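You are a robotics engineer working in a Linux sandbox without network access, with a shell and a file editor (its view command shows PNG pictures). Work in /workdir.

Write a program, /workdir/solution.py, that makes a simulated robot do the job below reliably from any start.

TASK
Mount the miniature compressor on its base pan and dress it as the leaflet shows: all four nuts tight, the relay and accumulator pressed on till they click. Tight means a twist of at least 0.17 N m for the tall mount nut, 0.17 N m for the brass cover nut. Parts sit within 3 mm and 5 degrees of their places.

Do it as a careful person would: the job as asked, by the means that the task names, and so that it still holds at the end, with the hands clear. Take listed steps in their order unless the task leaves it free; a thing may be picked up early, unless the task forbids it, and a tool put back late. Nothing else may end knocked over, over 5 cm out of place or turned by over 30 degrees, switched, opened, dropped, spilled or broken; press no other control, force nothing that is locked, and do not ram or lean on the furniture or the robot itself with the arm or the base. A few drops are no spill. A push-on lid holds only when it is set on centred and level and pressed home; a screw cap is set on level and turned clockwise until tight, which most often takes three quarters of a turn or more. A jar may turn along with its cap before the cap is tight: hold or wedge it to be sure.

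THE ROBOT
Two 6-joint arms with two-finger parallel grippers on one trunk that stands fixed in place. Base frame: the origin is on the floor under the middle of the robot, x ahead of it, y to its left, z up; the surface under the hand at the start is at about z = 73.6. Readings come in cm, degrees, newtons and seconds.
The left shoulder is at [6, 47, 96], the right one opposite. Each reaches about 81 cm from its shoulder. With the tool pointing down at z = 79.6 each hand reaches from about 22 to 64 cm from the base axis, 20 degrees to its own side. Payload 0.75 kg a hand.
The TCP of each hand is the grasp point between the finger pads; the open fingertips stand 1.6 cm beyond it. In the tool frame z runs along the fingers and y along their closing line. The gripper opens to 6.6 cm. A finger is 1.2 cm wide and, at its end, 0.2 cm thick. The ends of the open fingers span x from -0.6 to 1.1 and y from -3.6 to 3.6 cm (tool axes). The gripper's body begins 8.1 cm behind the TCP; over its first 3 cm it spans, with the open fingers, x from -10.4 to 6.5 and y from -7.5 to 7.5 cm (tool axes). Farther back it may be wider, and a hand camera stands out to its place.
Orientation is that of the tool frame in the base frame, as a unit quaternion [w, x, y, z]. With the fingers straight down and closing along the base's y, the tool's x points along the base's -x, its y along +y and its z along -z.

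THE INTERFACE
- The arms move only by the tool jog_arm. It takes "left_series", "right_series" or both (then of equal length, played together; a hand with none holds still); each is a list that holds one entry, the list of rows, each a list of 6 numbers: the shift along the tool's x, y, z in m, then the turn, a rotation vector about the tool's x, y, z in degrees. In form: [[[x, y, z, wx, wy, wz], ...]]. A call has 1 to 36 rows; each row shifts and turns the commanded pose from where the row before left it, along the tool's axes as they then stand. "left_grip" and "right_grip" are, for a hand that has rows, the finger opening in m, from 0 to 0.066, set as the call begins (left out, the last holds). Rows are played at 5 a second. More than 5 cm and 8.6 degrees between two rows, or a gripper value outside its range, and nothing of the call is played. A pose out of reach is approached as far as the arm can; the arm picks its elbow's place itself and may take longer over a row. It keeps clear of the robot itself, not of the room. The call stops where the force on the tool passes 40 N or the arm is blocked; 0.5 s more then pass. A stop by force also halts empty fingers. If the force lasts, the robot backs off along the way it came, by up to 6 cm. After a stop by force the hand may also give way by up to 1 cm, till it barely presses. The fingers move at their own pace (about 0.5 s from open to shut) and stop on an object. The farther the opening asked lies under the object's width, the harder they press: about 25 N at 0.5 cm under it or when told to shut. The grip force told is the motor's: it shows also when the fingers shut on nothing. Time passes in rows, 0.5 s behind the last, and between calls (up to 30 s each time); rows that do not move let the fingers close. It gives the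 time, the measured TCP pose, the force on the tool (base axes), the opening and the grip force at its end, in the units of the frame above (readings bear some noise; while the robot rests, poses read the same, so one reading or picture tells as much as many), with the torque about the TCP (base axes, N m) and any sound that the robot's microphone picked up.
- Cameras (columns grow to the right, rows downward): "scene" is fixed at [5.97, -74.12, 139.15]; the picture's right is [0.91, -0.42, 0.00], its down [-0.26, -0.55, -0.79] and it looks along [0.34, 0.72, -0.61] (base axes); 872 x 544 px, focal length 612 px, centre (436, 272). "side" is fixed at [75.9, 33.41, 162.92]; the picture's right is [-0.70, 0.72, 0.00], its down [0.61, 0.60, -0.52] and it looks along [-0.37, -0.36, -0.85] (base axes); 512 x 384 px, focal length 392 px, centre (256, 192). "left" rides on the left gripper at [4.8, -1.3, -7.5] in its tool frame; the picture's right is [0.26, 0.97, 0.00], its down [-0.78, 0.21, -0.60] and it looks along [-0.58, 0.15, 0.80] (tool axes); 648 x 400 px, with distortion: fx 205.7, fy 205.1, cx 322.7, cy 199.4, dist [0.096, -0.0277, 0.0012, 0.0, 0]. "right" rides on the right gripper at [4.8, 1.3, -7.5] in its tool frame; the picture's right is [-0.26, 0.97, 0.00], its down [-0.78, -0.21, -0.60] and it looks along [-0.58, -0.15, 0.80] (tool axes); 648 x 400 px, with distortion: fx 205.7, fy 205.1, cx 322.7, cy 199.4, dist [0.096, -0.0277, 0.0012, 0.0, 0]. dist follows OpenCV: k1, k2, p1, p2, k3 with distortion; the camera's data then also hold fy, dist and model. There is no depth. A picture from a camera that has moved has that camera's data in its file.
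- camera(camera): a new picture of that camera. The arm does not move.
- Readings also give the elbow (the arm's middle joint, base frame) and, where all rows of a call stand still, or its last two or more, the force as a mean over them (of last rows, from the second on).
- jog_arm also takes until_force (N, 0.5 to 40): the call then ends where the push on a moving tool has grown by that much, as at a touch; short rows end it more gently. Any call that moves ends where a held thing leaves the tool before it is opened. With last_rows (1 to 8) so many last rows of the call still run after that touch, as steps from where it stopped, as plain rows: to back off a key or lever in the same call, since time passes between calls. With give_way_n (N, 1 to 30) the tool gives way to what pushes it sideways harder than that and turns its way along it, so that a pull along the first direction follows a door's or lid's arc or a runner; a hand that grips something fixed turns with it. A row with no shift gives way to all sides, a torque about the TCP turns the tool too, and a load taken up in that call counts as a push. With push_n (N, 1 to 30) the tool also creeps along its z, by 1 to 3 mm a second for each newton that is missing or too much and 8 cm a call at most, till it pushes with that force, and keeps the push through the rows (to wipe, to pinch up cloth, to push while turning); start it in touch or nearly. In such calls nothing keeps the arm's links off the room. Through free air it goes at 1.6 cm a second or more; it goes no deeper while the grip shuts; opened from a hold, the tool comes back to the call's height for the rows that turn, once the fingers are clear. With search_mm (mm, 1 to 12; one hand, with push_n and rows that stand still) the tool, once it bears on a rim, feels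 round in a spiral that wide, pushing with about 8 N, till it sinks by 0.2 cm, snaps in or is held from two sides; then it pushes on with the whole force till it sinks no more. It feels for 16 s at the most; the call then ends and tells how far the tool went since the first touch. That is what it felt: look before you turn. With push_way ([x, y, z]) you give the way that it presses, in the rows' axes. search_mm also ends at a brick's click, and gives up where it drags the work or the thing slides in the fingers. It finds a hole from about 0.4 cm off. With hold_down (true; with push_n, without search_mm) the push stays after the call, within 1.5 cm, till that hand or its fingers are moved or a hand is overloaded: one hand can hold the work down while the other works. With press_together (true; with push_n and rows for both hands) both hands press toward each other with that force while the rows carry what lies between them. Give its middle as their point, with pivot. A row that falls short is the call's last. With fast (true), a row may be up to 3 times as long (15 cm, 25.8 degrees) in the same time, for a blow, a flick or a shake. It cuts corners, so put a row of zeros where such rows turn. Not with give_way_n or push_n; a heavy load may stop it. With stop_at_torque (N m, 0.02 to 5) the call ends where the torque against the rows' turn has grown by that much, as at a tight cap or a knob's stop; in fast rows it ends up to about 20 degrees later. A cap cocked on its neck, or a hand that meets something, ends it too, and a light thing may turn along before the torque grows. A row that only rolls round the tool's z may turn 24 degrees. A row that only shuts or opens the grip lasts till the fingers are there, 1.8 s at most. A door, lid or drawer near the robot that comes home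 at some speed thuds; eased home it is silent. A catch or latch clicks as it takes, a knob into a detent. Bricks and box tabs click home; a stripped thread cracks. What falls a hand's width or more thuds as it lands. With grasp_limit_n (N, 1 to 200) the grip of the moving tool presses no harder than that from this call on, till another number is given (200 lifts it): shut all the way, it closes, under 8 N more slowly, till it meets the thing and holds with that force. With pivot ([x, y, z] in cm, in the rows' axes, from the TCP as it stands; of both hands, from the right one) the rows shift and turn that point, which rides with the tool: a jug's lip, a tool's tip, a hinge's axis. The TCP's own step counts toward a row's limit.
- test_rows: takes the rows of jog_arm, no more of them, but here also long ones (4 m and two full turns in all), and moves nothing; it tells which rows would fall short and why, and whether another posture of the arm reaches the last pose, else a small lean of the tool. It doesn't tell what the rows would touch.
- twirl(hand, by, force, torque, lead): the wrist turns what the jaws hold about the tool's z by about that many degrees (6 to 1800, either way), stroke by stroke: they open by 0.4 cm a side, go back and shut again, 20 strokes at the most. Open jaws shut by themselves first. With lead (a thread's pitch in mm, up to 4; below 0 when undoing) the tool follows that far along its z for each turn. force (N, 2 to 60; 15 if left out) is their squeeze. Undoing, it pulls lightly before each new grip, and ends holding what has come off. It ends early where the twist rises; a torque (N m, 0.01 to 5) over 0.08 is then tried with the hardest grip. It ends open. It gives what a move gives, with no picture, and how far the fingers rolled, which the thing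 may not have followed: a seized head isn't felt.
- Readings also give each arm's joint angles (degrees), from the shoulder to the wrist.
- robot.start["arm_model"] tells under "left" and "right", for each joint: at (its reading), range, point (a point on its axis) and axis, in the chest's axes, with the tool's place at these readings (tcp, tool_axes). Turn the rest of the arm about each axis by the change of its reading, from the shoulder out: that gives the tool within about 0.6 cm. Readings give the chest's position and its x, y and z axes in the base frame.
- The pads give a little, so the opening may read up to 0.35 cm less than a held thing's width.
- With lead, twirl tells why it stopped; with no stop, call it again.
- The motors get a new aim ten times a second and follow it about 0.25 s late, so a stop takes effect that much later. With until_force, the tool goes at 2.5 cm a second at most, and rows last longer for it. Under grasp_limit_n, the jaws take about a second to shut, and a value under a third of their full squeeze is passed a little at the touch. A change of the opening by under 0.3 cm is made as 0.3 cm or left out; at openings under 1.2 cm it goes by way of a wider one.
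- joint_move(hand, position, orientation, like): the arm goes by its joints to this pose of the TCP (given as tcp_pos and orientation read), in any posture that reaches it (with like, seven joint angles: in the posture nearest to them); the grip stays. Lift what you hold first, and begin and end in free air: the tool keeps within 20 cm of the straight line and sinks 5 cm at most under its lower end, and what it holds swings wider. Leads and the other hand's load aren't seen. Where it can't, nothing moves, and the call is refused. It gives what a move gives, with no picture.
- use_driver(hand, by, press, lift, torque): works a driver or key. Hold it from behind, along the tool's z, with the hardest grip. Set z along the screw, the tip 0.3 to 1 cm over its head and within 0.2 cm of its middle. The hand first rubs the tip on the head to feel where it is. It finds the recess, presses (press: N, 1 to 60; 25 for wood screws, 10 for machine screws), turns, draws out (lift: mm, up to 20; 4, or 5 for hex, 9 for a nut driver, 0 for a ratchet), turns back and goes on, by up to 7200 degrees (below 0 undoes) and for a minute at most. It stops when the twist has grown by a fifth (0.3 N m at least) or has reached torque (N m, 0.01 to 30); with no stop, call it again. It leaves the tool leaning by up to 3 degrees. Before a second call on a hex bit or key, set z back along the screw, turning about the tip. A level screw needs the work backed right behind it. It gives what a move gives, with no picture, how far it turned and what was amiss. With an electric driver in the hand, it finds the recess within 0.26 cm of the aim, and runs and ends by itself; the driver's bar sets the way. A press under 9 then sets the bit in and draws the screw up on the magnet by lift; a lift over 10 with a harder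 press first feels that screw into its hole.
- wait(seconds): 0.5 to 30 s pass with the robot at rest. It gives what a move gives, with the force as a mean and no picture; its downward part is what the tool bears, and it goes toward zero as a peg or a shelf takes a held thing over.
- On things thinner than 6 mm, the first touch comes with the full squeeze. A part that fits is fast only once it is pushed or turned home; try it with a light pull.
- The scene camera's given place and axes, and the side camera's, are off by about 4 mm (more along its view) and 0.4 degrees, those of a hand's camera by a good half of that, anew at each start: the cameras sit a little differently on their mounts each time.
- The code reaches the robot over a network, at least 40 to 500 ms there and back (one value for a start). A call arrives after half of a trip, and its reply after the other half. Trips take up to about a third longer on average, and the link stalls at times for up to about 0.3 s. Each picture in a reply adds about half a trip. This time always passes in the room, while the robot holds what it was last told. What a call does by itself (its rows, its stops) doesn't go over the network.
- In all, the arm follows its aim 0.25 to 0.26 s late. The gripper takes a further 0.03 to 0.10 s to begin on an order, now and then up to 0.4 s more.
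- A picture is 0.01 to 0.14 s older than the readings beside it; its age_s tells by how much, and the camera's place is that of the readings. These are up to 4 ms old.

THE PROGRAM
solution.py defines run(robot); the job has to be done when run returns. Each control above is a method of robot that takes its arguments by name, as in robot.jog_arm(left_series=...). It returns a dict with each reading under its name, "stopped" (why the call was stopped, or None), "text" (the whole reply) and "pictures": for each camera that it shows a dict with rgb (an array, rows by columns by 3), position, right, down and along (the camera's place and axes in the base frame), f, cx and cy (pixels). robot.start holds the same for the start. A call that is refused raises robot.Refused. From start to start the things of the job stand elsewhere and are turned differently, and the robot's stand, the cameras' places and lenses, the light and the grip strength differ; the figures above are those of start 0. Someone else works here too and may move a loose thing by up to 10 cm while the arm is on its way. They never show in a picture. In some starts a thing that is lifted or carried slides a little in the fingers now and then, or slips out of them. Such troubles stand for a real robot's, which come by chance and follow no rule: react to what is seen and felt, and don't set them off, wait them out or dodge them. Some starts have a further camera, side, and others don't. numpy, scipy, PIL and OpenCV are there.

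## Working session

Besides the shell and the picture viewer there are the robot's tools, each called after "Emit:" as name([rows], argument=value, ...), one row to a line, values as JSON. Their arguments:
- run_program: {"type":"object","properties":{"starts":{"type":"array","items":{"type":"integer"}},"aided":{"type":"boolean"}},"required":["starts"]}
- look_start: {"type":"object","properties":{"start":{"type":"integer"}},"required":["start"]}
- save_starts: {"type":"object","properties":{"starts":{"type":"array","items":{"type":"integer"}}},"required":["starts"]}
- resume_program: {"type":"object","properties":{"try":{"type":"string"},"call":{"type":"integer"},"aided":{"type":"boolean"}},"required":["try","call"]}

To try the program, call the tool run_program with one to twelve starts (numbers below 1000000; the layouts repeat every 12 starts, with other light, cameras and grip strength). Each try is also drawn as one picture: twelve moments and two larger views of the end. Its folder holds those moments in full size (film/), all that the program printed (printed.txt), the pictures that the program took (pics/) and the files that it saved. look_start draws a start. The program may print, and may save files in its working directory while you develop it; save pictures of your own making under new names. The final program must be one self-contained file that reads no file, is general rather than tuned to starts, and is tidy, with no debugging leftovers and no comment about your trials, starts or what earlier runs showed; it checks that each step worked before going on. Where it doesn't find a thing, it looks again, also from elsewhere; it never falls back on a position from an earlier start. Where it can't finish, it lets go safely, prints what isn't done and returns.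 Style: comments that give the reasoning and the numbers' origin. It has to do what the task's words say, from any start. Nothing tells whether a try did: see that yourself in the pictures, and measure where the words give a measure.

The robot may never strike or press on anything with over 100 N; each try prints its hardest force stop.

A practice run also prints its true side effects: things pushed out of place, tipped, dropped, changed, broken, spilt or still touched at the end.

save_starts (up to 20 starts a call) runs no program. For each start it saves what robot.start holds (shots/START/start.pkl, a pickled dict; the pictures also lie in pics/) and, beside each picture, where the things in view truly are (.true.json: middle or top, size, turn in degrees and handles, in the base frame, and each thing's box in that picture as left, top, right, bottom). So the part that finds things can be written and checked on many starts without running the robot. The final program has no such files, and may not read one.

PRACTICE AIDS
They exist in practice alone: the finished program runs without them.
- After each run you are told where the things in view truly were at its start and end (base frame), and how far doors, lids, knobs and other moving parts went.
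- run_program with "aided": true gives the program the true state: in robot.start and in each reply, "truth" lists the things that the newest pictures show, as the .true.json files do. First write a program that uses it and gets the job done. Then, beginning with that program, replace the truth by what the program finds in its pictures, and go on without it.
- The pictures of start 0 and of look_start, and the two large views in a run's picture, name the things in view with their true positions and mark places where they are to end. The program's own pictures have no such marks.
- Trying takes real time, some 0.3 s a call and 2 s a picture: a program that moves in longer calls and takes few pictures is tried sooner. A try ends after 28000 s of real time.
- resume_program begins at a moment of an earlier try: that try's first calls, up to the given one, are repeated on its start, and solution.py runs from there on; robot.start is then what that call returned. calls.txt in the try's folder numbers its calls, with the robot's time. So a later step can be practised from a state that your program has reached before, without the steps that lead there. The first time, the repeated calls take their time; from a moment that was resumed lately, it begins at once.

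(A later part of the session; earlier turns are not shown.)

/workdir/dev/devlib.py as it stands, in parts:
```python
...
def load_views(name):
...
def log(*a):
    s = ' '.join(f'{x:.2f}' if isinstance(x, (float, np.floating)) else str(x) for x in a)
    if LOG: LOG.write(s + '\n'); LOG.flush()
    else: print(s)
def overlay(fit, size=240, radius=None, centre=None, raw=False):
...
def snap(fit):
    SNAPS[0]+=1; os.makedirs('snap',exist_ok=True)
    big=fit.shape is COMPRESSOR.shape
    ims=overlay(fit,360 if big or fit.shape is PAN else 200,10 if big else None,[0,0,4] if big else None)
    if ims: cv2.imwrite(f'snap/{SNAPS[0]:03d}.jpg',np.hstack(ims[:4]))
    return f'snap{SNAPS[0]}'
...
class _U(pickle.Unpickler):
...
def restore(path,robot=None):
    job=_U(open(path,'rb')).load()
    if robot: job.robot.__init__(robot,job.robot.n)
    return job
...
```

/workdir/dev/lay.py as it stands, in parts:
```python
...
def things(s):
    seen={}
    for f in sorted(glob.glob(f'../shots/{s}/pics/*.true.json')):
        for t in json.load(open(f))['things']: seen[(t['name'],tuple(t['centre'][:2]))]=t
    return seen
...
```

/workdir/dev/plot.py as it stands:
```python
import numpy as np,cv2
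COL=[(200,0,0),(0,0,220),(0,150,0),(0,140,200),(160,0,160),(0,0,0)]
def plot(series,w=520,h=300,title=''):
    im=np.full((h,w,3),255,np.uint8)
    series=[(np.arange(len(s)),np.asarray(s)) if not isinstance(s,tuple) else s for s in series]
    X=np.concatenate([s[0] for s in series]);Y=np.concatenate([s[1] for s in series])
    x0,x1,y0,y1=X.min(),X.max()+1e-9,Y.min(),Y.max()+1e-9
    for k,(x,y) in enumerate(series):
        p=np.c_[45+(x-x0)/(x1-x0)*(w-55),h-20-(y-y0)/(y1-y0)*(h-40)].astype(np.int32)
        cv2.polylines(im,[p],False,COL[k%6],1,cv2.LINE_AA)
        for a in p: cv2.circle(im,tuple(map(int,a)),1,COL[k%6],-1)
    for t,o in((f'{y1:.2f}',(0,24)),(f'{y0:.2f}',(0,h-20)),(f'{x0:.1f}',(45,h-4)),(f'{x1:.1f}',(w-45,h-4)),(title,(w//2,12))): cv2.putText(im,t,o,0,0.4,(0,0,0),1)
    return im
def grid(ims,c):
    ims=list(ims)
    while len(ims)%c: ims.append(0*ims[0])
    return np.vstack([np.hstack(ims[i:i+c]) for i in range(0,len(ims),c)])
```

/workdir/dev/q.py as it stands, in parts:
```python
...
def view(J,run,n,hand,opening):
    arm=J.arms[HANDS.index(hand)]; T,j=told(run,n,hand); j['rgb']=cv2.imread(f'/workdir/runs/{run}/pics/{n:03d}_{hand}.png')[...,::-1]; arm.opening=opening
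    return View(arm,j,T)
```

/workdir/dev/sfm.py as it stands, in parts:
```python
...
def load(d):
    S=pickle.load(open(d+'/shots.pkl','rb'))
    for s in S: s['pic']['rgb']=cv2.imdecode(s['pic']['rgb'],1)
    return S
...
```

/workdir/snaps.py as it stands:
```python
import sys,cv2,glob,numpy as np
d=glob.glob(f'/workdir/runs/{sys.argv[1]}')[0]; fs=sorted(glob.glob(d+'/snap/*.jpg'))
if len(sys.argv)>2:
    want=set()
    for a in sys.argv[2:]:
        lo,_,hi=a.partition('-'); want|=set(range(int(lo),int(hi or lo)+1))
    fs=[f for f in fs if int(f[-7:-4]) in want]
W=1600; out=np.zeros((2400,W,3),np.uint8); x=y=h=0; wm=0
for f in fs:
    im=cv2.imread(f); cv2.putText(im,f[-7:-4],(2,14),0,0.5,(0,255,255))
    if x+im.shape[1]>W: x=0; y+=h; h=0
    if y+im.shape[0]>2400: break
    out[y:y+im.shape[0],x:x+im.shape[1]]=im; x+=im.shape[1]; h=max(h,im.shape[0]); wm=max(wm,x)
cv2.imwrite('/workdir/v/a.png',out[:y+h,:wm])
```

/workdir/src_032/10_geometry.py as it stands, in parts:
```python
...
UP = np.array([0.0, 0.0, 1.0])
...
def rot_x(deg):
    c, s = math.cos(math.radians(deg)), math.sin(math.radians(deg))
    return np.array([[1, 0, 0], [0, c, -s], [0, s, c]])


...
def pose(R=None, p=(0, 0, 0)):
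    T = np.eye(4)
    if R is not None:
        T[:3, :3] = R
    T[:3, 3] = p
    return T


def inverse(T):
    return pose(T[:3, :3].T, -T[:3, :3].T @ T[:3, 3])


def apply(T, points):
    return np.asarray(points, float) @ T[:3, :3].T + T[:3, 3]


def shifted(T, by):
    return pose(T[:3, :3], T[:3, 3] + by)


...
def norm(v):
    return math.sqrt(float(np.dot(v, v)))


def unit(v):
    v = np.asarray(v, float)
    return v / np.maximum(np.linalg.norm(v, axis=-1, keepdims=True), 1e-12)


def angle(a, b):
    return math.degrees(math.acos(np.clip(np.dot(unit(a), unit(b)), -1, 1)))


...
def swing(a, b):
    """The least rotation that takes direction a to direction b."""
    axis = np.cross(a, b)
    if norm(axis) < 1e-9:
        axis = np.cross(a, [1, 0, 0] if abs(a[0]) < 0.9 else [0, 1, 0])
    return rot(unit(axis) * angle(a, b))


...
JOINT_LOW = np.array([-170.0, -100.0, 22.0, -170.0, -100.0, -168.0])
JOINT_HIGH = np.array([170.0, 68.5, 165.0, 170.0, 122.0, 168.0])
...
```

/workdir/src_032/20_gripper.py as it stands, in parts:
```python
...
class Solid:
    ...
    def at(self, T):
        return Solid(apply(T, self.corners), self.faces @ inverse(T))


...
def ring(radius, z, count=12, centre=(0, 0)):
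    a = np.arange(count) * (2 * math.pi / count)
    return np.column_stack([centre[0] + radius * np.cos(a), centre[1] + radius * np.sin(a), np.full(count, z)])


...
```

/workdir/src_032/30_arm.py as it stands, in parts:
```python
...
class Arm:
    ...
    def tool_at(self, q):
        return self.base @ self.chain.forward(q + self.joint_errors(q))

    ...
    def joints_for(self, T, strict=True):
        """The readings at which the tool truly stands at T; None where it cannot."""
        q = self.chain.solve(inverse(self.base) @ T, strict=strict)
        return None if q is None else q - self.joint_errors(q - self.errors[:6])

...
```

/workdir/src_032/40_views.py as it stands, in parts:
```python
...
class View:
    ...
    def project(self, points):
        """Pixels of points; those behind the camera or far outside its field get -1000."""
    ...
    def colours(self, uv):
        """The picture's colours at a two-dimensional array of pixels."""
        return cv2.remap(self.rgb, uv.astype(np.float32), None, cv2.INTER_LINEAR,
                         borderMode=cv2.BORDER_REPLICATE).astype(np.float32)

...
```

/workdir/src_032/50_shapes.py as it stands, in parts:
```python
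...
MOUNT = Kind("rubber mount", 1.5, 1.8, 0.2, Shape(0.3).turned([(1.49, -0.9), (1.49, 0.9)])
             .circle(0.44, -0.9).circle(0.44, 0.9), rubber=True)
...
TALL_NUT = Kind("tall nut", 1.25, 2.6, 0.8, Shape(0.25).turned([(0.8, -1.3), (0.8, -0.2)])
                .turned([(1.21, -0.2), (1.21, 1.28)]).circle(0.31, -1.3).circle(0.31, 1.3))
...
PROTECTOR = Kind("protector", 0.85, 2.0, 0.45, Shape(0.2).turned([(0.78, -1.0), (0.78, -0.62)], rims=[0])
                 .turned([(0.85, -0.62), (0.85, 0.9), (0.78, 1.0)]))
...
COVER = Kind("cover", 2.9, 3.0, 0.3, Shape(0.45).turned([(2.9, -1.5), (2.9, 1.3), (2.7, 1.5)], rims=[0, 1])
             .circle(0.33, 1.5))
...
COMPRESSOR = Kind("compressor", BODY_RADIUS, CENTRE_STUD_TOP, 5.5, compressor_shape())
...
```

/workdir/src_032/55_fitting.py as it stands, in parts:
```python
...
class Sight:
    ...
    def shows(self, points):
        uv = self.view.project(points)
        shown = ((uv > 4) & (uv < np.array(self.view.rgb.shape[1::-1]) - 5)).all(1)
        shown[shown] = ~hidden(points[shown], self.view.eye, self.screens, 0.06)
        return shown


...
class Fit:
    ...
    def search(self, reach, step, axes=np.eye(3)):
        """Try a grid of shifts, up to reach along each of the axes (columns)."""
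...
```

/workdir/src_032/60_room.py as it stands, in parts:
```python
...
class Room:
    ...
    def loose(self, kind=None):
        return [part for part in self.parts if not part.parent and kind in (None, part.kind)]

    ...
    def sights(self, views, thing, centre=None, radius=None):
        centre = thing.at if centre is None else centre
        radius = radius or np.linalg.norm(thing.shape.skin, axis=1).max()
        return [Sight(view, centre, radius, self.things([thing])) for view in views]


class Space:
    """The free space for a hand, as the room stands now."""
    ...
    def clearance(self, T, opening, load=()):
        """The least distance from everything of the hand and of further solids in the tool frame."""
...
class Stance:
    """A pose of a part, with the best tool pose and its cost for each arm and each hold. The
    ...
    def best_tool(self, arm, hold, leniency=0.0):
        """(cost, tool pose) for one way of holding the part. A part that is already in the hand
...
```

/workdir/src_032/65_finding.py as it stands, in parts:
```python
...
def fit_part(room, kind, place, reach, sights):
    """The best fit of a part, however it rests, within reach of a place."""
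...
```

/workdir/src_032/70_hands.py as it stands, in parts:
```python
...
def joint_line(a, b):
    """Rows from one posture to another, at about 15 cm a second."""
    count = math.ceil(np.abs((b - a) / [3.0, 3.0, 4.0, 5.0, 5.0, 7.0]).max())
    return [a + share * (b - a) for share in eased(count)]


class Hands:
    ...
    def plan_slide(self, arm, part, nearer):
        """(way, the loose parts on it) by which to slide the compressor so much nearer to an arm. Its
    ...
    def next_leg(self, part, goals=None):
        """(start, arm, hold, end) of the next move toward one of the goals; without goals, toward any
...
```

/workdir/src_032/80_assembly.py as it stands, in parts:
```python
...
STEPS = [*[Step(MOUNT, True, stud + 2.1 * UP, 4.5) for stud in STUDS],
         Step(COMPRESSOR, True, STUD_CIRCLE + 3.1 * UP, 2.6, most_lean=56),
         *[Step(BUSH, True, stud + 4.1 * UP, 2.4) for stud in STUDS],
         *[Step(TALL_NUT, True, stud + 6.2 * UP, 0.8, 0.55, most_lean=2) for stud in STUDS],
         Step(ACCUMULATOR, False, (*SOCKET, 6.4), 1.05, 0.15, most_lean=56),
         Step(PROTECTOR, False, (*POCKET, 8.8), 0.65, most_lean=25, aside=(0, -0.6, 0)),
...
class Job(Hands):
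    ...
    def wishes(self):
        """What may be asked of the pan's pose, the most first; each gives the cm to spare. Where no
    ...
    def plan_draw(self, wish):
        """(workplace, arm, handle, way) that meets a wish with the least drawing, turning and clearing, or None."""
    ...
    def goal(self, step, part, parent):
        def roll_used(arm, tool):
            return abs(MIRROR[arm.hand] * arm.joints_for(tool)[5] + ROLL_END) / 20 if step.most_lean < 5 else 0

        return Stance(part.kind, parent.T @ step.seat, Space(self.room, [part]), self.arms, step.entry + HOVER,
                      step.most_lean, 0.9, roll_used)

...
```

```bash
cd /workdir; cat dev/q.py; ls runs/032_start14/ck* runs/032_start18/ck* runs/032_start17/ck* runs/032_start23/ck*  runs/032_start21/ck* | tr '\n' ' '; ./lq 032_start17 45 62; ./lq 032_start23 318 377 | cut -c1-170
```

```text
import sys,json; sys.path.insert(0,'/workdir')
import solution as S
from solution import *
def told(run,n,hand):
    j=json.load(open(f'/workdir/runs/{run}/pics/{n:03d}_{hand}.json'))
    u,_,vt=np.linalg.svd(np.column_stack([j['right'],j['down'],j['along']])); return pose(u@vt,j['position']),j
def view(J,run,n,hand,opening):
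    arm=J.arms[HANDS.index(hand)]; T,j=told(run,n,hand); j['rgb']=cv2.imread(f'/workdir/runs/{run}/pics/{n:03d}_{hand}.png')[...,::-1]; arm.opening=opening
    return View(arm,j,T)
runs/032_start14/ck_1065.pkl runs/032_start14/ck_1161.pkl runs/032_start14/ck_1215.pkl runs/032_start14/ck_144.pkl runs/032_start14/ck_191.pkl runs/032_start14/ck_244.pkl runs/032_start14/ck_318.pkl runs/032_start14/ck_392.pkl runs/032_start14/ck_46.pkl runs/032_start14/ck_470.pkl runs/032_start14/ck_512.pkl runs/032_start14/ck_583.pkl runs/032_start14/ck_744.pkl runs/032_start14/ck_903.pkl runs/032_start17/ck_46.pkl runs/032_start18/ck_153.pkl runs/032_start18/ck_224.pkl runs/032_start18/ck_272.pkl runs/032_start18/ck_398.pkl runs/032_start18/ck_443.pkl runs/032_start18/ck_46.pkl runs/032_start18/ck_519.pkl runs/032_start18/ck_565.pkl runs/032_start18/ck_666.pkl runs/032_start21/ck_1017.pkl runs/032_start21/ck_1096.pkl runs/032_start21/ck_1146.pkl runs/032_start21/ck_1227.pkl runs/032_start21/ck_1267.pkl runs/032_start21/ck_1362.pkl runs/032_start21/ck_179.pkl runs/032_start21/ck_231.pkl runs/032_start21/ck_345.pkl runs/032_start21/ck_385.pkl runs/032_start21/ck_435.pkl runs/032_start21/ck_46.pkl runs/032_start21/ck_483.pkl runs/032_start21/ck_516.pkl runs/032_start21/ck_572.pkl runs/032_start21/ck_737.pkl runs/032_start21/ck_855.pkl runs/032_start23/ck_301.pkl runs/032_start23/ck_46.pkl calibration 8 596 205 0.24 [ 80 79 39 107 152 134 46 64 30 40 69 81 41 75 151 136 58 128 53 71]
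calibration 1 815 245 0.42 [102 96 58 135 168 146 71 78 39 66 79 101 66 95 177 149 85 152 80 95]
calibration 0.40 693 278 0.27 [105 91 59 132 176 145 65 82 38 57 81 104 68 96 182 159 80 160 79 91]
board 74.59 [55.05 -1.47 74.69] 10.77 [-0.27 0.13 57. ] 0.51 0.51 0.51
pan [ 3.89 1.51 -0.01] 10.67 0.49 0.20 0.28 0.25
leaflet 216 216 203 [-0.87 -0.02 0.5 ] [ 17.49 -22.79 -2.67] [36.34 24.04 28.51]
found compressor [ 3.91 -24.47 0.09] 0.32 178.33 0.56 6 tried 3 0.15
found red bush [-4.56 31.73 0.86] 0.84 63.02 0.68 6 tried 1 0.48
found red bush [-8.18 14.92 0.92] 0.44 59.72 0.69 6 tried 1 0.48
found red bush [ 8.47 36.88 0.48] 35.36 22.66 0.48 6 tried 1 0.00
found relay [-14.46 14.51 1.16] 2.11 32.56 0.52 6 tried 0 0.00
found brass nut [-16.55 2.87 -0.37] 1.91 7.30 0.34 4 tried 62 0.29
found accumulator [-11.24 -35.36 1.72] 90.01 45.29 0.52 6 tried 5 0.30
found rubber mount [-10.5 36.78 0.6 ] 30.89 63.02 0.67 5 tried 0 0.00
found rubber mount [ 8.54 20.11 1.02] 0.10 76.53 0.73 6 tried 0 0.00
found rubber mount [ 0.07 37.5 0.44] 21.77 57.62 0.62 6 tried 0 0.00
found tall nut [-5.45 25.46 1.32] 9.12 54.34 0.56 6 tried 11 0.48
found tall nut [-14.34 30.51 1.23] 10.87 38.53 0.48 6 tried 55 0.48
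found tall nut [10.87 31.03 1.34] 1.13 36.32 0.48 6 tried 55 0.48
found cover [-10.52 -9.87 1.61] 1.26 99.60 0.60 6 tried 14 0.20
found protector [ -5.82 -16.95 0.95] 2.65 25.89 0.53 6 tried 8 0.33
CHECKPOINT 1 46 cpu 29.12
DRAW right [-9.35 -1. 2.05] [-9.85 -6.46 -0.02] [-7.04 -2.69 0. ] 1.80 ['brass nut', 'cover', 'protector']
LEG cover [ 46.55 -13.13 76.3 ] right [-0.64 0. -0.77] stop [ 69.77 -30.73 76.33] [-0. 0. 1.] cpu 30.20
INSPECT cover [ 46.61 -13.1 76.28] [ 0.05 0.02 -0.02] 0.26 0.56 75.69 snap1 TRUE [46.1, -12.9, 75.8] y-82 t0
LEG cover [ 46.61 -13.1 76.28] right [-0.64 0. -0.77] stop [ 69.77 -30.73 76.33] [-0. 0. 1.] cpu 31.00
LEG cover [ 46.61 -13.1 76.28] right [-0.64 0. -0.77] stop [ 69.77 -30.73 76.33] [-0. 0. 1.] cpu 31.38
 refit cover [ 0.01 -0.02 -0.01] [0.02 0.01 0. ] 0.70 69 snap2
 take miss [0.09 0. 0.03]
# 60 j r 4 {'grasp_limit_n': 200, 'right_grip': 0.0} 159.30 [45.93, -13.32, 76.58] F [-5.2, -3.0, 2.3] w 5.66 33.00 
 refit cover [-0.02 -0. 0.04] [ 0.08 -0.1 -0.06] 0.76 59 snap3
 hold False [ 46.8 -12.92 78.32] 0.50 TRUE [46.3, -12.7, 77.9] y-82 t0
TROUBLE no free way for the right hand
 take miss [-0.09 0.04 -0.11]
# 322 j l 6 {'grasp_limit_n': 8, 'left_grip': 0.0} 743.90 [47.39, 16.0, 78.72] F [0.9, -0.6, 0.3] w 2.86 6.50 
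 refit rubber mount [-0.14 0. 0.04] [ 0.01 -0.19 -0.02] 0.72 56 snap20
 hold False [46.32 15.53 78.65] 0.77 TRUE [45.9, 15.1, 78.7] y-8 t1
 lower 0.26 [ 0.18 -0.05 0.35] [0.8 0.3 1.7]
 lower -0.14 [ 0. -0.04 -0.01] [-1.4 1.4 3.9]
 set down -0.01
INSPECT rubber mount [41.95 29.77 77.04] [-0.18 0.01 0.07] 89.98 0.68 77.65 snap21 TRUE [41.5, 29.3, 77.1] y14 t90
LEG rubber mount [41.95 29.77 77.04] left [-0.87 0. -0.5 ] stop [51.62 -8.02 78.22] [-0.24 0.97 -0. ] cpu 90.55
 refit rubber mount [-0.02 -0.02 -0. ] [ 0.02 0.01 -0.13] 0.65 69 snap22
 take miss [-0.04 0.04 -0.04]
# 347 j l 6 {'grasp_limit_n': 8, 'left_grip': 0.0} 805.50 [41.15, 28.82, 77.77] F [-3.0, 2.6, 1.9] w 2.77 7.90 
 refit rubber mount [-0.14 0. -0.01] [ 0.06 -0.53 -0.1 ] 0.82 29 snap23
 hold False [41.76 30. 78.97] 90.92 TRUE [41.3, 29.6, 79.2] y14 t91
TROUBLE the rubber mount has turned in the fingers
 lower 0.37 [0.11 0.05 0.33] [0.8 0.2 1.5]
 lower -0.03 [-0.02 0.11 0.08] [0.8 0.1 1.7]
 lower -0.21 [-0.06 0.14 -0.02] [-3.7 2.1 4.9]
 set down -0.02
INSPECT rubber mount [42.02 30.04 77.03] [-0.05 0.1 0.07] 90.00 0.64 82.47 snap24 TRUE [41.6, 29.6, 77.1] y59 t90
LEG rubber mount [42.02 30.04 77.03] left [-0.87 0. -0.5 ] stop [51.62 -8.02 78.22] [-0.24 0.97 -0. ] cpu 94.92
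 refit rubber mount [-0.04 -0.02 -0. ] [ 0.01 0.02 -0. ] 0.59 69 snap25
 take miss [0. 0.05 0.06]
# 375 j l 6 {'grasp_limit_n': 8, 'left_grip': 0.0} 867.70 [42.23, 29.08, 78.23] F [0.7, -0.4, 1.2] w 2.77 8.30 
 refit rubber mount [-0.15 0. -0.01] [-0. -0.25 0.01] 0.79 29 snap26
 hold False [41.83 30.29 79.29] 90.53 TRUE [41.4, 29.8, 79.4] y60 t90
TROUBLE the rubber mount has turned in the fingers
```

```bash
cd /workdir; ./lq 032_start18 666 692 | cut -c1-170; ./lq 032_start18 272 292 | cut -c1-170; cat > dev/t1.py <<'E'
from q import *
f=lambda c:[''.join('.' if x==math.inf else str(min(9,int(x))) for x in r) for r in c]
J=restore('../runs/032_start18/ck_666.pkl'); R=J.room
for p in R.loose(TALL_NUT):
    st=Stance(p.kind,p.T,Space(R,[p]),J.arms); print(apply(inverse(R.board.T),p.at),p.axis,f(st.costs))
for s in STEPS[7:10]: print(f(J.goal(s,p,R.pan).costs))
E
cd dev; python3 t1.py; cd ..; python3 snaps.py 032_start14 128 129; cp v/a.png v/b.png; ./lg 032_start21 1096 1112 | grep INSP
```

```text
INSPECT tall nut [ 45.68 -24.09 74.99] [ 0.03 0. -0.01] 178.12 0.36 25.89 snap83 TRUE [34.8, 14.1, 75.6] y126 t0
TROUBLE the fingers cannot get at the tall nut
INSPECT tall nut [ 45.64 -24.11 74.97] [-0.04 -0.02 -0.02] 179.13 0.35 24.75 snap84 TRUE [34.8, 14.1, 75.6] y126 t0
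TROUBLE the fingers cannot get at the tall nut
INSPECT tall nut [ 45.67 -24.1 74.94] [ 0.02 0.01 -0.03] 179.07 0.37 27.22 snap85 TRUE [34.8, 14.1, 75.6] y126 t0
TROUBLE the fingers cannot get at the tall nut
GAVE UP the fingers cannot get at the tall nut
INSPECT rubber mount [33. 26.28 74.82] [-0.14 0.05 -0.01] 20.71 0.78 119.62 snap26 TRUE [32.7, 26.3, 74.8] y-141 t21
LEG rubber mount [33. 26.28 74.82] left [ 0.5 0. -0.87] goal [ 40.33 -13.88 76.41] [ 0. -0. 1.] cpu 68.09
 refit rubber mount [ 0.01 -0.03 0. ] [-0. -0.01 0.02] 0.79 65 snap27
 take miss [-0.03 -0.01 0.14]
# 288 j l 6 {'grasp_limit_n': 8, 'left_grip': 0.0} 637.70 [33.08, 26.47, 76.07] F [0.8, 0.3, 5.0] w 2.78 7.40 
 refit rubber mount [-0.06 -0.01 -0.05] [ 0. -0.06 0. ] 0.73 35 snap28
 hold False [32.83 26.19 76.79] 20.42 TRUE [32.5, 26.3, 76.8] y-141 t20
 trouble over the seat the rubber mount has turned in the fingers
TROUBLE the rubber mount has turned in the fingers
[-12.71  24.3    1.14] [-0.12 -0.1   0.99] ['.............000000000001...............', '...............11...11..................']
[13.39 31.7   1.41] [ 0.04 -0.01  1.  ] ['..............0001..0001................', '........................................']
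[  0.61 -12.97   0.79] [-0.  0. -1.] ['........................................', '........................................']
['........................................', '..................2.....................']
['........................................', '..................0.....................']
['........................................', '..................0.....................']
INSPECT protector [ 40.18 -20.97 75.15] [-0.19 -0.12 0.13] 177.14 0.58 45.44 snap115 TRUE [40.3, -21.0, 75.2] y-158 t0
INSPECT protector [ 40.21 -20.99 75.11] [ 0.03 -0.01 -0.04] 1.98 0.51 37.63 snap116 TRUE [40.3, -21.0, 75.2] y-158 t0
```

View /workdir/v/b.png

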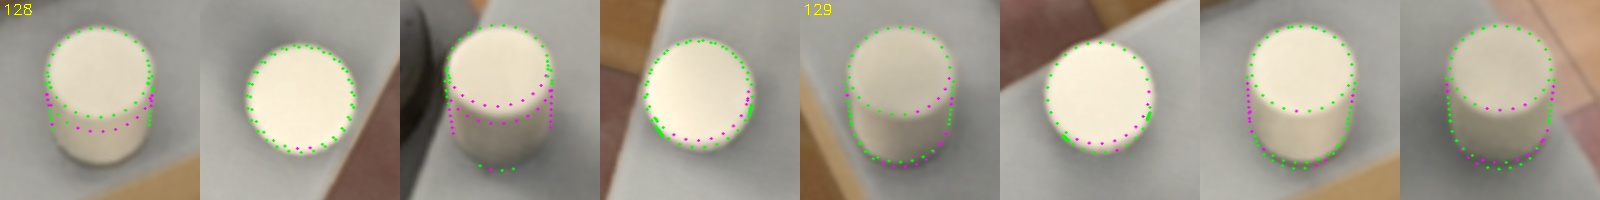

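```bash
cd /workdir; grep -H "INSPECT protector" runs/*/log.txt | sed 's/runs.//; s/.log.txt:INSPECT protector//; s/\[[^]]*\]//g' | awk '{printf "%s | ", $0} NR%2==0{print ""}'; echo; grep -h "INSPECT" runs/032*/log.txt | sed 's/\[[^]]*\]//g; s/INSPECT //; s/ nut/nut/; s/rubber //; s/red //' | awk '{k=$1; s[k]=s[k]" "$3} END{for(k in s) print k, s[k]}' | python3 -c "
import sys,numpy as np
for l in sys.stdin:
    k,*v=l.split(); v=np.sort(np.array(v,float)); print(k,len(v),v[:8],np.median(v))"; cd dev; python3 -c "
import lay
for s in range(12): print(s,[(t['tilt']) for n in ('protector','relay','brass','terminal') for t in lay.things(s).values() if n in t['name']])"
```

```text
026_start9   1.98 0.54 44.28 snap4  TRUE  y-145 t0 | 028_start9   0.71 0.54 42.31 snap4  TRUE  y-145 t0 | 
028_start9   1.12 0.51 40.29 snap109  TRUE  y-146 t0 | 029_start0   90.64 0.47 39.45 snap46  TRUE  y-10 t90 | 
029_start0   89.71 0.55 52.46 snap48  TRUE  y-10 t90 | 029_start0   90.53 0.54 50.77 snap50  TRUE  y-10 t90 | 
029_start10   2.81 0.43 28.35 snap7  TRUE  y-8 t0 | 029_start10   1.30 0.52 42.93 snap53  TRUE  y-35 t0 | 
029_start4   1.41 0.47 32.19 snap48  TRUE  y-167 t0 | 029_start7   1.27 0.56 29.20 snap40  TRUE  y17 t0 | 
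029_start9   2.48 0.51 43.34 snap4  TRUE  y-145 t0 | 029_start9   2.64 0.55 44.07 snap45  TRUE  y-161 t0 | 
032_start12   88.60 0.59 62.88 snap126  TRUE  y-10 t90 | 032_start12   90.38 0.44 36.95 snap129  TRUE  y-178 t90 | 
032_start12   0.87 0.50 40.69 snap132  TRUE  y24 t0 | 032_start14   176.33 0.54 40.55 snap128  TRUE  y-85 t0 | 
032_start14   1.68 0.55 44.34 snap129  TRUE  y-85 t0 | 032_start15   179.74 0.66 54.97 snap148  TRUE  y159 t0 | 
032_start15   1.48 0.53 42.84 snap152  TRUE  y159 t0 | 032_start16   2.89 0.50 34.92 snap116  TRUE  y-167 t0 | 
032_start19   1.42 0.53 26.22 snap126  TRUE  y17 t0 | 032_start20   3.02 0.55 41.12 snap145  TRUE  y-101 t0 | 
032_start21   0.49 0.49 37.39 snap4  TRUE  y-145 t0 | 032_start21   177.14 0.58 45.44 snap115  TRUE  y-158 t0 | 
032_start21   1.98 0.51 37.63 snap116  TRUE  y-158 t0 | 032_start22   3.11 0.48 34.87 snap9  TRUE  y-8 t0 | 
032_start22   5.62 0.45 30.76 snap127  TRUE  y-39 t0 | 032_start23   1.25 0.58 54.87 snap4  TRUE  y122 t0 | 

tallnut 65 [0.35 0.35 0.36 0.37 0.39 0.39 0.44 0.44] 0.5
compressor 12 [0.55 0.57 0.57 0.57 0.58 0.58 0.59 0.59] 0.585
brassnut 15 [0.41 0.41 0.41 0.44 0.5  0.52 0.52 0.52] 0.52
relay 39 [0.52 0.54 0.54 0.54 0.54 0.57 0.57 0.58] 0.63
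bush 50 [0.12 0.6  0.61 0.62 0.62 0.63 0.65 0.65] 0.71
protector 16 [0.44 0.45 0.48 0.49 0.5  0.5  0.51 0.53] 0.53
accumulator 19 [0.19 0.49 0.49 0.5  0.51 0.52 0.53 0.53] 0.53
mount 58 [0.09 0.09 0.1  0.11 0.55 0.57 0.6  0.63] 0.75
cover 13 [0.53 0.55 0.55 0.56 0.57 0.57 0.6  0.64] 0.6
0 [90, 0, 90, 0]
1 [0, 91, 0, 0]
2 [0, 180, 0, 0]
3 [0, 0, 0, 14]
4 [0, 0, 0, 12]
5 [0, 0, 90, 0]
6 [0, 0, 0, 13]
7 [0, 0, 0, 11]
8 [0, 91, 90, 17]
9 [0, 0, 0, 0]
10 [0, 0, 0, 0]
11 [0, 0, 0, 12]
```

```bash
cd /workdir; cat src/55_fitting.py | sed -n 1,149p; cat > dev/t2.py <<'E'
from q import *
import io
rows=[]
for run,n in [('032_start12',126),('032_start12',129),('029_start0',48),('032_start15',148)]:
    arms,V,D=load_views(f'../runs/{run}/close/{n:03d}.pkl'); R,p=S._U(io.BytesIO(D['room'])).load()
    fit=fit_part(R,p.kind,p.at,0.9,R.sights(V,p))
    rows.append(np.hstack(overlay(fit,300,1.9,raw=True)))
cv2.imwrite('../v/a.png',np.vstack(rows))
E
cd dev; python3 t2.py
```

```text
# ---------------------------------------------------------------------------------------------
# Fitting edge models to pictures.
# ---------------------------------------------------------------------------------------------

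# How far off a fit may begin: for a thing that lies flat on the board, and for any other.
SLIDING, LOOSE = [0.5, 0.5, 0.03, 0.05, 0.05, 2], [0.4, 0.4, 0.25, 8, 8, 12]


def hidden(points, eye, solids, margin):
    """Which points lie behind one of the solids, grown by margin, as seen from eye."""
    faces, firsts = stacked(solids)
    outside = points @ faces[:, :3].T + (faces[:, 3] - margin)
    rate = faces[:, :3] @ eye + (faces[:, 3] - margin) - outside
    crossing = -outside / np.where(rate == 0, 1e-9, rate)
    enter = np.maximum.reduceat(np.where(rate < 0, crossing, 0), firsts, axis=1)
    leave = np.minimum.reduceat(np.where(rate >= 0, crossing, 1), firsts, axis=1)
    return (np.maximum(enter, 0) < np.minimum(leave, 1)).any(1)


class Sight:
    """A view of one place in the room, with the solids that may stand in the way."""

    def __init__(self, view, centre, radius, others):
        self.view = view
        self.screens = [finger.at(view.tool) for finger in gripper(view.opening)[:2]]
        for other in others:
            start, end = apply(inverse(other.T), [centre, view.eye])
            way = end - start
            for solid in other.shape.solids:
                share = min(1.0, max(0.0, (solid.middle - start) @ way / (way @ way)))
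                if norm(start + share * way - solid.middle) < solid.radius + radius * (1 - share):
                    self.screens.append(solid.at(other.T))

    def shows(self, points):
        uv = self.view.project(points)
        shown = ((uv > 4) & (uv < np.array(self.view.rgb.shape[1::-1]) - 5)).all(1)
        shown[shown] = ~hidden(points[shown], self.view.eye, self.screens, 0.06)
        return shown


class Outline:
    """The edges of a shape at pose T that show in a sight."""

    def __init__(self, sight, shape, T):
        self.view = sight.view
        eye = apply(inverse(T), self.view.eye)
        points, ways = shape.edges(eye)
        shown = sight.shows(apply(T, points))
        shown[shown] = ~hidden(points[shown], eye, shape.solids, -0.01)
        self.own_points, self.own_ways, self.count = points[shown], ways[shown], int(shown.sum())
        self.move(T)

    def move(self, T):
        self.points = apply(T, self.own_points)
        rays = self.points - self.view.eye
        self.normals = unit(np.cross(self.own_ways @ T[:3, :3].T, rays))
        projected = self.view.project(self.points[:, None] + 0.01 * np.eye(4, 3))
        self.uv = projected[:, 3]
        self.uv_slopes = (projected[:, :3] - projected[:, 3:]) / 0.01
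        # A pixel's size at each point, and that much of a step across the edge, in the picture.
        self.pixel = np.linalg.norm(rays, axis=1) / self.view.focal[0]
        self.across = np.einsum("ni,nij->nj", self.normals * self.pixel[:, None], self.uv_slopes)

    def contrast(self, shifts, tolerance):
        """For each shift of the shape, how much more edge runs along its outline than across it."""
        across = (self.across * np.maximum(0.8, tolerance / self.pixel)[:, None])[:, None].astype(np.float32)
        along = across[..., ::-1] * np.float32([1, -1])
        uv = (self.uv[:, None] + shifts @ self.uv_slopes).astype(np.float32)
        step, slant = (cv2.transform((self.view.colours(uv + way) - self.view.colours(uv - way)) ** 2, np.ones((1, 3)))
                       for way in (across, along))
        return self.weights @ (step / (step + 6 * slant + 12 * np.sqrt(step) + 100) - 0.2)

    @property
    def weights(self):
        """Points that fall on the same pixels share their say."""
        return 1 / np.exp(-spatial.distance.cdist(self.uv, self.uv, "sqeuclidean") / 4).sum(1)

    def nearest_edges(self, reach):
        """For each point, how far along its normal the likeliest edge of the picture lies (cm),
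        and how clear it is and true in direction (0 to 1)."""
        near = np.clip(reach / self.pixel, 1.2, 12)[:, None]
        offsets = np.arange(-int(3 * near.max()) - 4, int(3 * near.max()) + 5) / 2
        uv = self.uv[:, None] + offsets[:, None] * self.across[:, None]
        along = self.across[:, None, ::-1] * [0.9, -0.9]
        one, two = self.view.colours(uv - along), self.view.colours(uv + along)
        slope = np.linalg.norm(ndimage.gaussian_filter1d(one + two, 1.3, axis=1, order=1, mode="nearest"), axis=2)
        slant = np.linalg.norm(cv2.blur(one - two, (3, 1)), axis=2)[:, 1:-1] / 1.8
        before, here, after = slope[:, :-2], slope[:, 1:-1], slope[:, 2:]
        clearness = ((here >= before) & (here > after)) * here ** 2 / (here ** 2 + 6 * slant ** 2 + 3 * here + 12)
        best = np.arange(self.count), (clearness * np.exp(-0.5 * (offsets[1:-1] / near) ** 2)).argmax(1)
        peak = (after - before)[best] / np.maximum(2 * (2 * here - before - after)[best], 1e-6)
        return (offsets[best[1] + 1] + np.clip(peak, -1, 1) / 2) * self.pixel, clearness[best]


class Fit:
    """A shape's pose in some sights. support is the share of its shown edges that the pictures
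    have, gain how many edge points that is above what a wrong pose collects."""

    def __init__(self, shape, T, sights):
        self.shape, self.T, self.sights = shape, T, sights
        self.support, self.gain, self.count = 0.0, -math.inf, 0

    def outlines(self):
        outlines = [Outline(sight, self.shape, self.T) for sight in self.sights]
        return [outline for outline in outlines if outline.count >= 5]

    def search(self, reach, step, axes=np.eye(3)):
        """Try a grid of shifts, up to reach along each of the axes (columns)."""
        counts = [round(r / step) for r in reach]
        shifts = np.array(slab(*[range(-n, n + 1) for n in counts])) * step @ axes.T
        gains = sum((outline.contrast(shifts, 0.7 * step) for outline in self.outlines()), np.zeros(len(shifts)))
        best = (gains - 1e-3 * np.linalg.norm(shifts, axis=1)).argmax()
        self.T, self.gain = shifted(self.T, shifts[best]), gains[best]
        return self

    def refine(self, spread, reach=0.25, axes=np.eye(3)):
        """Robust least squares on the distances to the pictures' edges. spread is how far the
        pose may be off beforehand: three shifts along and three turns about the axes."""
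        scale = np.kron(np.eye(2), axes) * np.concatenate([spread[:3], np.radians(spread[3:])])
        moved = np.zeros(6)
        for number in range(6):
            if number in (0, 3):
                outlines = self.outlines()
                if not outlines:
                    self.support, self.gain, self.count = 0.0, -math.inf, 0
                    return self
            near = reach * 0.6 ** number
            rows = []
            for outline in outlines:
                outline.move(self.T)
                # The camera's place is known to about 0.3 mm, however many points a view has.
                noise = np.hypot(0.5 * outline.pixel, 0.015 * math.sqrt(outline.count))
                rows.append(np.column_stack([outline.normals, np.cross(outline.points - self.T[:3, 3], outline.normals),
                                             *outline.nearest_edges(near), outline.pixel, noise]))
            rows = np.vstack(rows)
            J, (gap, clearness, pixel, noise) = rows[:, :6] @ scale, rows[:, 6:].T
            change = np.zeros(6)
            for _ in range(4):
                agreement = clearness / (1 + ((gap - J @ change) / np.maximum(0.7 * near, 0.02 + 0.6 * pixel)) ** 2)
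                weighted = J.T * (agreement / noise ** 2)
                change = np.linalg.solve(weighted @ J + np.eye(6), weighted @ gap - moved)
            moved += change
            step = scale @ change
            self.T = pose(rot(np.degrees(step[3:])) @ self.T[:3, :3], self.T[:3, 3] + step[:3])
        weights = np.concatenate([outline.weights for outline in outlines])
        self.support, self.gain, self.count = np.average(agreement, weights=weights), weights @ (agreement - 0.25), len(weights)
        return self
```

View /workdir/v/a.png

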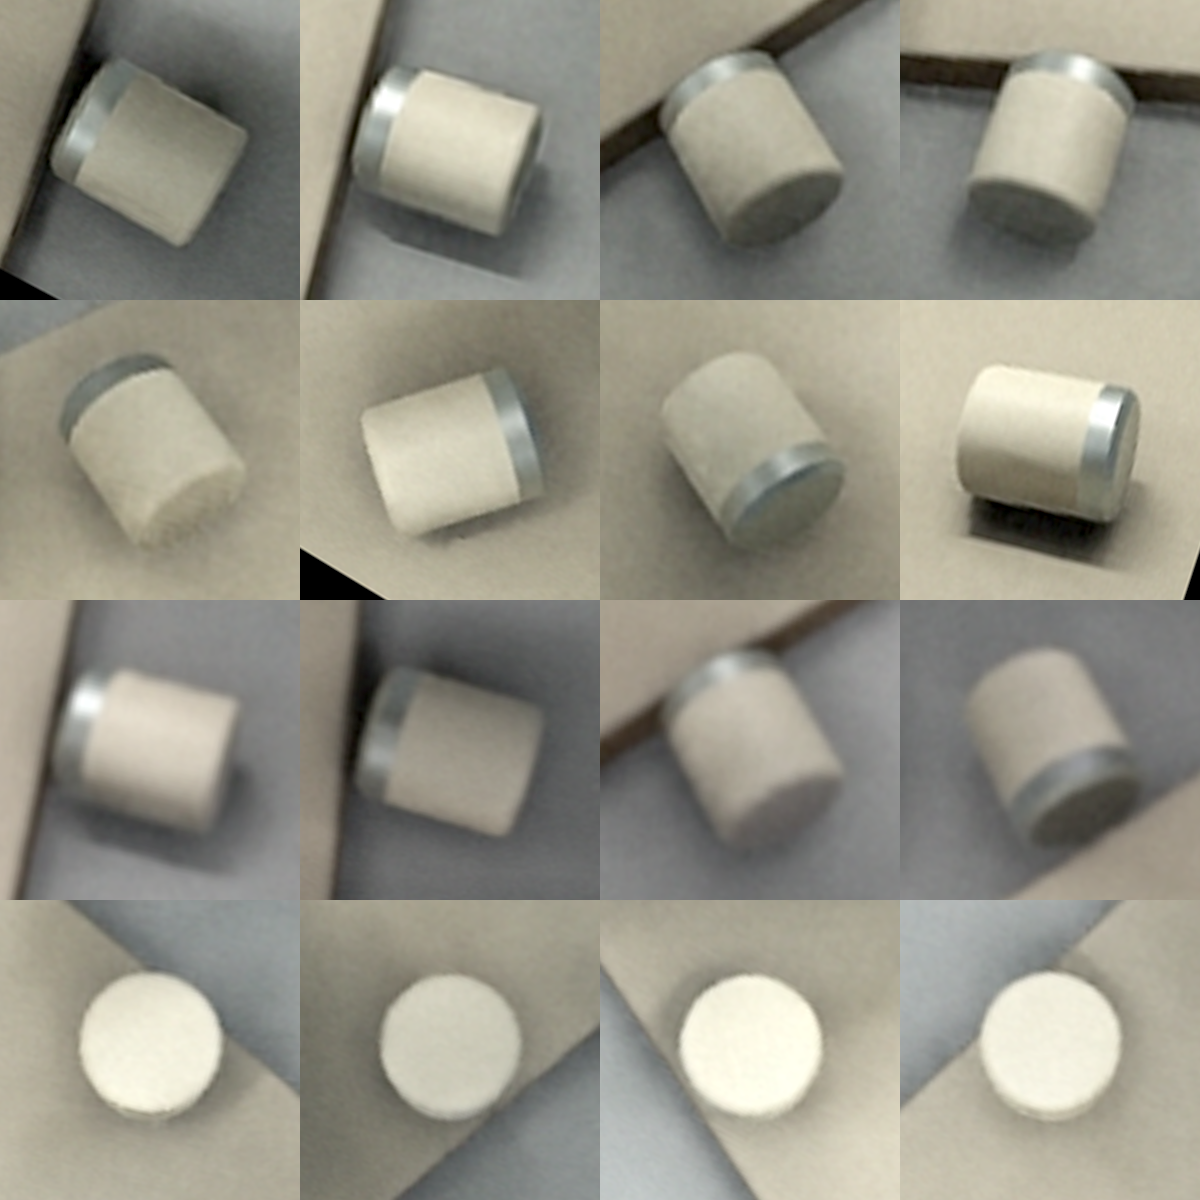

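```bash
cd /workdir/dev; cat > t2.py <<'E'
from q import *
import io,glob,re
def blueness(fit,z):
    points = apply(fit.T, ring(PROTECTOR.radius, z, 24))
    samples = []
    for sight in fit.sights:
        facing = (unit(points - points.mean(0)) * unit(sight.view.eye - points)).sum(1) > 0.4
        samples += list(sight.view.colours(sight.view.project(points)[None])[0, facing & sight.shows(points)])
    return np.median([math.log((blue + 8) / (red + 8)) for red, _, blue in samples]) if len(samples) > 4 else math.nan
for f in sorted(glob.glob('../runs/0[23]*/log.txt')):
  for l in open(f):
    if l.startswith('INSPECT protector'):
        n=int(re.search(r'snap(\d+)',l)[1]); run=f.split('/')[2]
        if not os.path.exists(f'../runs/{run}/close/{n:03d}.pkl'): continue
        arms,V,D=load_views(f'../runs/{run}/close/{n:03d}.pkl'); R,p=S._U(io.BytesIO(D['room'])).load()
        fit=fit_part(R,p.kind,p.at,0.9,R.sights(V,p)); a=angle(fit.T[:3,2],UP)
        if a>120: fit.T=fit.T@pose(rot_x(180))
        o=fit_part(R,TALL_NUT,p.at,0.9,R.sights(V,p))
        print(run,n,round(a),l.split()[-1],np.array([blueness(fit,.8),blueness(fit,-.8)])-blueness(fit,0),'spread %.2f'%norm(np.std([unit(v.eye-p.at) for v in V],axis=0)),np.array([fit.support,o.support,fit.gain,o.gain]))
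sp=[]
for f in sorted(glob.glob('../runs/032*/close/*.pkl')):
    D=pickle.load(open(f,'rb')); R,p=S._U(io.BytesIO(D['room'])).load()
    sp.append(norm(np.std([unit(d['told'][:3,3]-p.at) for d in D['views']],axis=0)))
print(np.histogram(sp,np.arange(0,.81,.05)))
E
python3 t2.py
```

```text
026_start9 4 2 t0 [-0. nan] spread 0.41 [ 0.54  0.34 44.28 22.58]
028_start9 4 1 t0 [0.   0.06] spread 0.42 [ 0.54  0.37 42.31 29.29]
028_start9 109 1 t0 [-0.    0.06] spread 0.41 [ 0.51  0.34 40.29 23.12]
029_start0 46 91 t90 [0.01 0.14] spread 0.44 [  0.47   0.2   39.45 -11.75]
029_start0 48 90 t90 [0.01 0.15] spread 0.43 [ 0.55  0.23 52.46 -5.08]
029_start0 50 91 t90 [0.01 0.15] spread 0.42 [ 0.54  0.22 50.56 -7.5 ]
029_start10 7 3 t0 [0.01 0.06] spread 0.48 [ 0.43  0.3  28.35 13.02]
029_start10 53 1 t0 [-0.    0.06] spread 0.52 [ 0.51  0.32 41.31 17.84]
029_start4 48 1 t0 [-0.02  0.03] spread 0.43 [ 0.47  0.34 32.19 22.06]
029_start7 40 2 t0 [-0.04  0.17] spread 0.37 [ 0.55  0.32 27.99 14.46]
029_start9 4 3 t0 [0.02 0.12] spread 0.43 [ 0.51  0.21 43.09 -9.73]
029_start9 45 3 t0 [-0.01   nan] spread 0.41 [ 0.55  0.35 44.07 23.23]
032_start12 126 89 t90 [0.01 0.15] spread 0.30 [ 0.59  0.24 62.88 -1.93]
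032_start12 129 90 t90 [-0.    0.14] spread 0.50 [ 0.44  0.23 36.95 -5.09]
032_start12 132 1 t0 [0.02 0.06] spread 0.49 [ 0.5   0.31 40.69 16.12]
032_start14 128 178 t0 [-0.03   nan] spread 0.35 [ 0.55  0.33 40.52 21.4 ]
032_start14 129 2 t0 [-0.02  0.15] spread 0.43 [ 0.55  0.33 44.34 22.09]
032_start15 148 180 t0 [nan nan] spread 0.12 [ 0.66  0.39 54.97 34.98]
032_start15 152 1 t0 [0.01 0.07] spread 0.44 [ 0.53  0.37 42.84 29.91]
032_start16 116 3 t0 [0.01  nan] spread 0.30 [ 0.5   0.34 34.92 21.5 ]
032_start19 126 2 t0 [-0.03  0.16] spread 0.37 [ 0.52  0.32 25.76 14.31]
032_start20 145 4 t0 [-0. nan] spread 0.42 [ 0.53  0.35 39.67 25.03]
032_start21 4 0 t0 [-0.01   nan] spread 0.37 [ 0.49  0.35 37.39 24.24]
032_start21 115 177 t0 [nan nan] spread 0.28 [ 0.58  0.39 45.44 35.03]
032_start21 116 2 t0 [ 0. nan] spread 0.40 [ 0.51  0.36 37.63 25.87]
032_start22 9 3 t0 [0.01  nan] spread 0.37 [ 0.48  0.32 34.87 18.28]
032_start22 127 6 t0 [-0.02  0.06] spread 0.42 [ 0.45  0.31 30.76 15.43]
032_start23 4 1 t0 [-0.02  0.14] spread 0.55 [ 0.58  0.32 54.87 18.94]
(array([ 0,  7,  0,  4, 12, 11, 21, 29, 97, 41, 57,  7,  1,  0,  0,  0]), array([0.  , 0.05, 0.1 , 0.15, 0.2 , 0.25, 0.3 , 0.35, 0.4 , 0.45, 0.5 , 0.55, 0.6 , 0.65, 0.7 , 0.75, 0.8 ]))
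```

```bash
cd /workdir/dev; cat > t3.py <<'E'
from q import *
f=lambda c:[''.join('.' if x==math.inf else str(min(9,int(x))) for x in r) for r in c]
J=restore('../runs/032_start17/ck_46.pkl'); R=J.room
p=R.loose(COVER)[0]; R.workplace=J.plan_draw(J.wishes()[0]) or J.plan_draw(J.wishes()[1]); R.workplace=R.workplace[0]
c=R.loose(COMPRESSOR)[0]; J.plan_slide(J.arms[1],c,norm((c.at-J.arms[1].chain.shoulder)[:2])-56)
st,arm,hold,end=J.next_leg(p); t=st.best_tool(arm,hold)[1]; arm.q=arm.joints_for(shifted(t,2*UP)); arm.held=p; arm.hold=inverse(t)@p.T; arm.opening=5.66
c,t2=end.best_tool(arm,arm.hold,10); goal=arm.joints_for(shifted(t2,2*UP)); print(c,end.T[:3,3],arm.q,goal)
sp=Space(R,[p]); load=[s.at(arm.hold) for s in p.shape.solids]; ends=[arm.tool,arm.tool_at(goal)]
print([sp.clearance(e,5.66,load) for e in ends])
for lift in (10,14,19,25):
    height = lift + min(e[2, 3] for e in ends)
    up, down = np.clip([arm.joints_for(shifted(e, UP * max(0.0, height - e[2, 3])), strict=False) for e in ends],np.maximum(JOINT_LOW, [-180] * 4 + [15, -180]) - 3, JOINT_HIGH + 3)
    print(lift,down,np.array([sp.clearance(arm.tool_at(q),5.66,load) for q in joint_line(up,down)]),np.array([sp.clearance(arm.tool_at(q),5.66,load) for q in joint_line(down,goal)]))
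print(JOINT_LOW,JOINT_HIGH)
J=restore('../runs/032_start23/ck_301.pkl'); R=J.room; arm=J.arms[0]
p=R.loose(MOUNT)[0]
st=Stance(MOUNT,pose(swing(UP,np.array([-.24,.97,0])),[51.62,-8.02,78.22]),Space(R,[p]),J.arms,3.5,53); print(f(st.costs))
h=min(MOUNT.holds,key=lambda h:norm(h[:3,2]-[-.87,0,-.5])); c,t=st.best_tool(arm,h); print(c,arm.joints_for(t),arm.joints_for(shifted(t,3.5*UP)),st.space.clearance(t,4.4))
E
python3 t3.py; sed -n 95,162p ../src/10_geometry.py
```

```text
LEG cover [ 46.55 -13.13  76.3 ] right [-0.64  0.   -0.77] stop [ 69.77 -30.73  76.33] [-0.  0.  1.] cpu 1.35
1.2426502601926999 [ 69.77 -30.73  76.33] [  27.5    43.23   86.51   47.62   52.03 -105.2 ] [  6.84  59.27  53.9   38.91  47.47 -72.83]
[np.float64(2.019004264656583), np.float64(1.2570859230566072)]
10 [  6.86  51.06  50.17  33.03  56.77 -63.31] [6.6  5.78 4.6  4.02 2.93 0.25 0.23 0.74 3.46 3.47 3.51] [2.64 1.68 0.78 1.28 1.26]
14 [  6.87  49.4   45.6   30.91  61.87 -59.16] [10.17  8.32  7.57  6.14  4.36  4.33  4.3   4.28  4.28  5.32  5.64] [5.65 3.12 1.77 0.69 1.26 1.26]
19 [  6.88  49.52  35.82  28.56  70.   -53.44] [19.7  19.7  10.05  9.53  9.52  9.49  9.42  8.78  8.48  8.65  8.73  8.75] [7.46 5.8  3.75 1.86 0.74 1.23 1.26]
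25 [  6.89  56.31  19.    26.56  85.32 -44.23] [19.7  19.7  19.7  19.7  19.7  13.41 12.78 11.68 10.72 10.74 10.97 10.81 10.65 10.61] [9.67 7.69 5.61 4.81 4.23 2.6  1.53 1.11 0.78 1.28 1.26]
[-170. -100.   22. -170. -100. -168.] [170.   68.5 165.  170.  122.  168. ]
['....3.................', '0000............000000']
def heading(v):
    return math.degrees(math.atan2(v[1], v[0]))


def swing(a, b):
    """The least rotation that takes direction a to direction b."""
    axis = np.cross(a, b)
    if norm(axis) < 1e-9:
        axis = np.cross(a, [1, 0, 0] if abs(a[0]) < 0.9 else [0, 1, 0])
    return rot(unit(axis) * angle(a, b))


# ---------------------------------------------------------------------------------------------
# Kinematics. The link lengths and joint ranges are those of robot.start["arm_model"]; the
# third of its seven joints is fixed and left out here.
# ---------------------------------------------------------------------------------------------

MIRROR = {"left": -1.0, "right": 1.0}
UPPER_ARM = np.array([5.955, 0.0, 30.0])
FOREARM = 30.0
WRIST_TO_TCP = 19.97
# A few degrees inside the ranges; the elbow is straight at 11 degrees and is kept bent.
JOINT_LOW = np.array([-170.0, -100.0, 22.0, -170.0, -100.0, -168.0])
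JOINT_HIGH = np.array([170.0, 68.5, 165.0, 170.0, 122.0, 168.0])


class Chain:
    """Forward and inverse kinematics of one arm, whose three wrist axes meet in a point."""

    def __init__(self, hand, shoulder):
        self.sign, self.shoulder = MIRROR[hand], np.asarray(shoulder, float)

    def links(self, q):
        """The elbow, the wrist and the tool pose at the joint angles q."""
        R = rot_z(self.sign * q[0]) @ rot_y(q[1])
        elbow = self.shoulder + R @ UPPER_ARM
        R = R @ rot_y(q[2])
        wrist = elbow + FOREARM * R[:, 2]
        R = R @ rot_z(self.sign * q[3]) @ rot_y(q[4]) @ rot_z(self.sign * q[5])
        return elbow, wrist, pose(R, wrist + WRIST_TO_TCP * R[:, 2])

    def forward(self, q):
        return self.links(q)[2]

    def solve(self, T, flipped=False, strict=True):
        """The joint angles for a tool pose, with the wrist bent one way or (flipped) the
        other. None where it is out of reach, unless strict is off."""
        w = T[:3, 3] - WRIST_TO_TCP * T[:3, 2] - self.shoulder
        upper, crank = norm(UPPER_ARM), math.degrees(math.atan2(UPPER_ARM[0], UPPER_ARM[2]))
        cosine = (np.dot(w, w) - upper ** 2 - FOREARM ** 2) / (2 * upper * FOREARM)
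        if abs(cosine) > 1 and strict:
            return None
        bend = math.acos(max(-1.0, min(1.0, cosine)))
        waist = heading(w)
        shoulder = math.degrees(math.atan2(math.hypot(w[0], w[1]), w[2])
                                - math.atan2(FOREARM * math.sin(bend), upper + FOREARM * math.cos(bend))) - crank
        elbow = math.degrees(bend) + crank
        M = (rot_z(waist) @ rot_y(shoulder + elbow)).T @ T[:3, :3]
        pitch = math.degrees(math.acos(max(-1.0, min(1.0, M[2, 2]))))
        twist, roll = heading(M[:2, 2]), heading((-M[2, 0], M[2, 1]))
        if flipped:
            twist, pitch, roll = wrap(twist + 180), -pitch, wrap(roll + 180)
        q = np.array([self.sign * waist, shoulder, elbow, self.sign * twist, pitch, self.sign * roll])
        if strict and not ((q >= JOINT_LOW).all() and (q <= JOINT_HIGH).all()):
            return None
        return q

Traceback (most recent call last):
  File "/workdir/dev/t3.py", line 18, in <module>
    h=min(MOUNT.holds,key=lambda h:norm(h[:3,2]-[-.87,0,-.5])); c,t=st.best_tool(arm,h); print(c,arm.joints_for(t),arm.joints_for(shifted(t,3.5*UP)),st.space.clearance(t,4.4))
                                                                                                 ~~~~~~~~~~~~~~^^^
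  File "/workdir/solution.py", line 323, in joints_for
    q = self.chain.solve(inverse(self.base) @ T, strict=strict)
                         ~~~~~~~~~~~~~~~~~~~^~~
ValueError: matmul: Input operand 1 does not have enough dimensions (has 0, gufunc core with signature (n?,k),(k,m?)->(n?,m?) requires 1)
```

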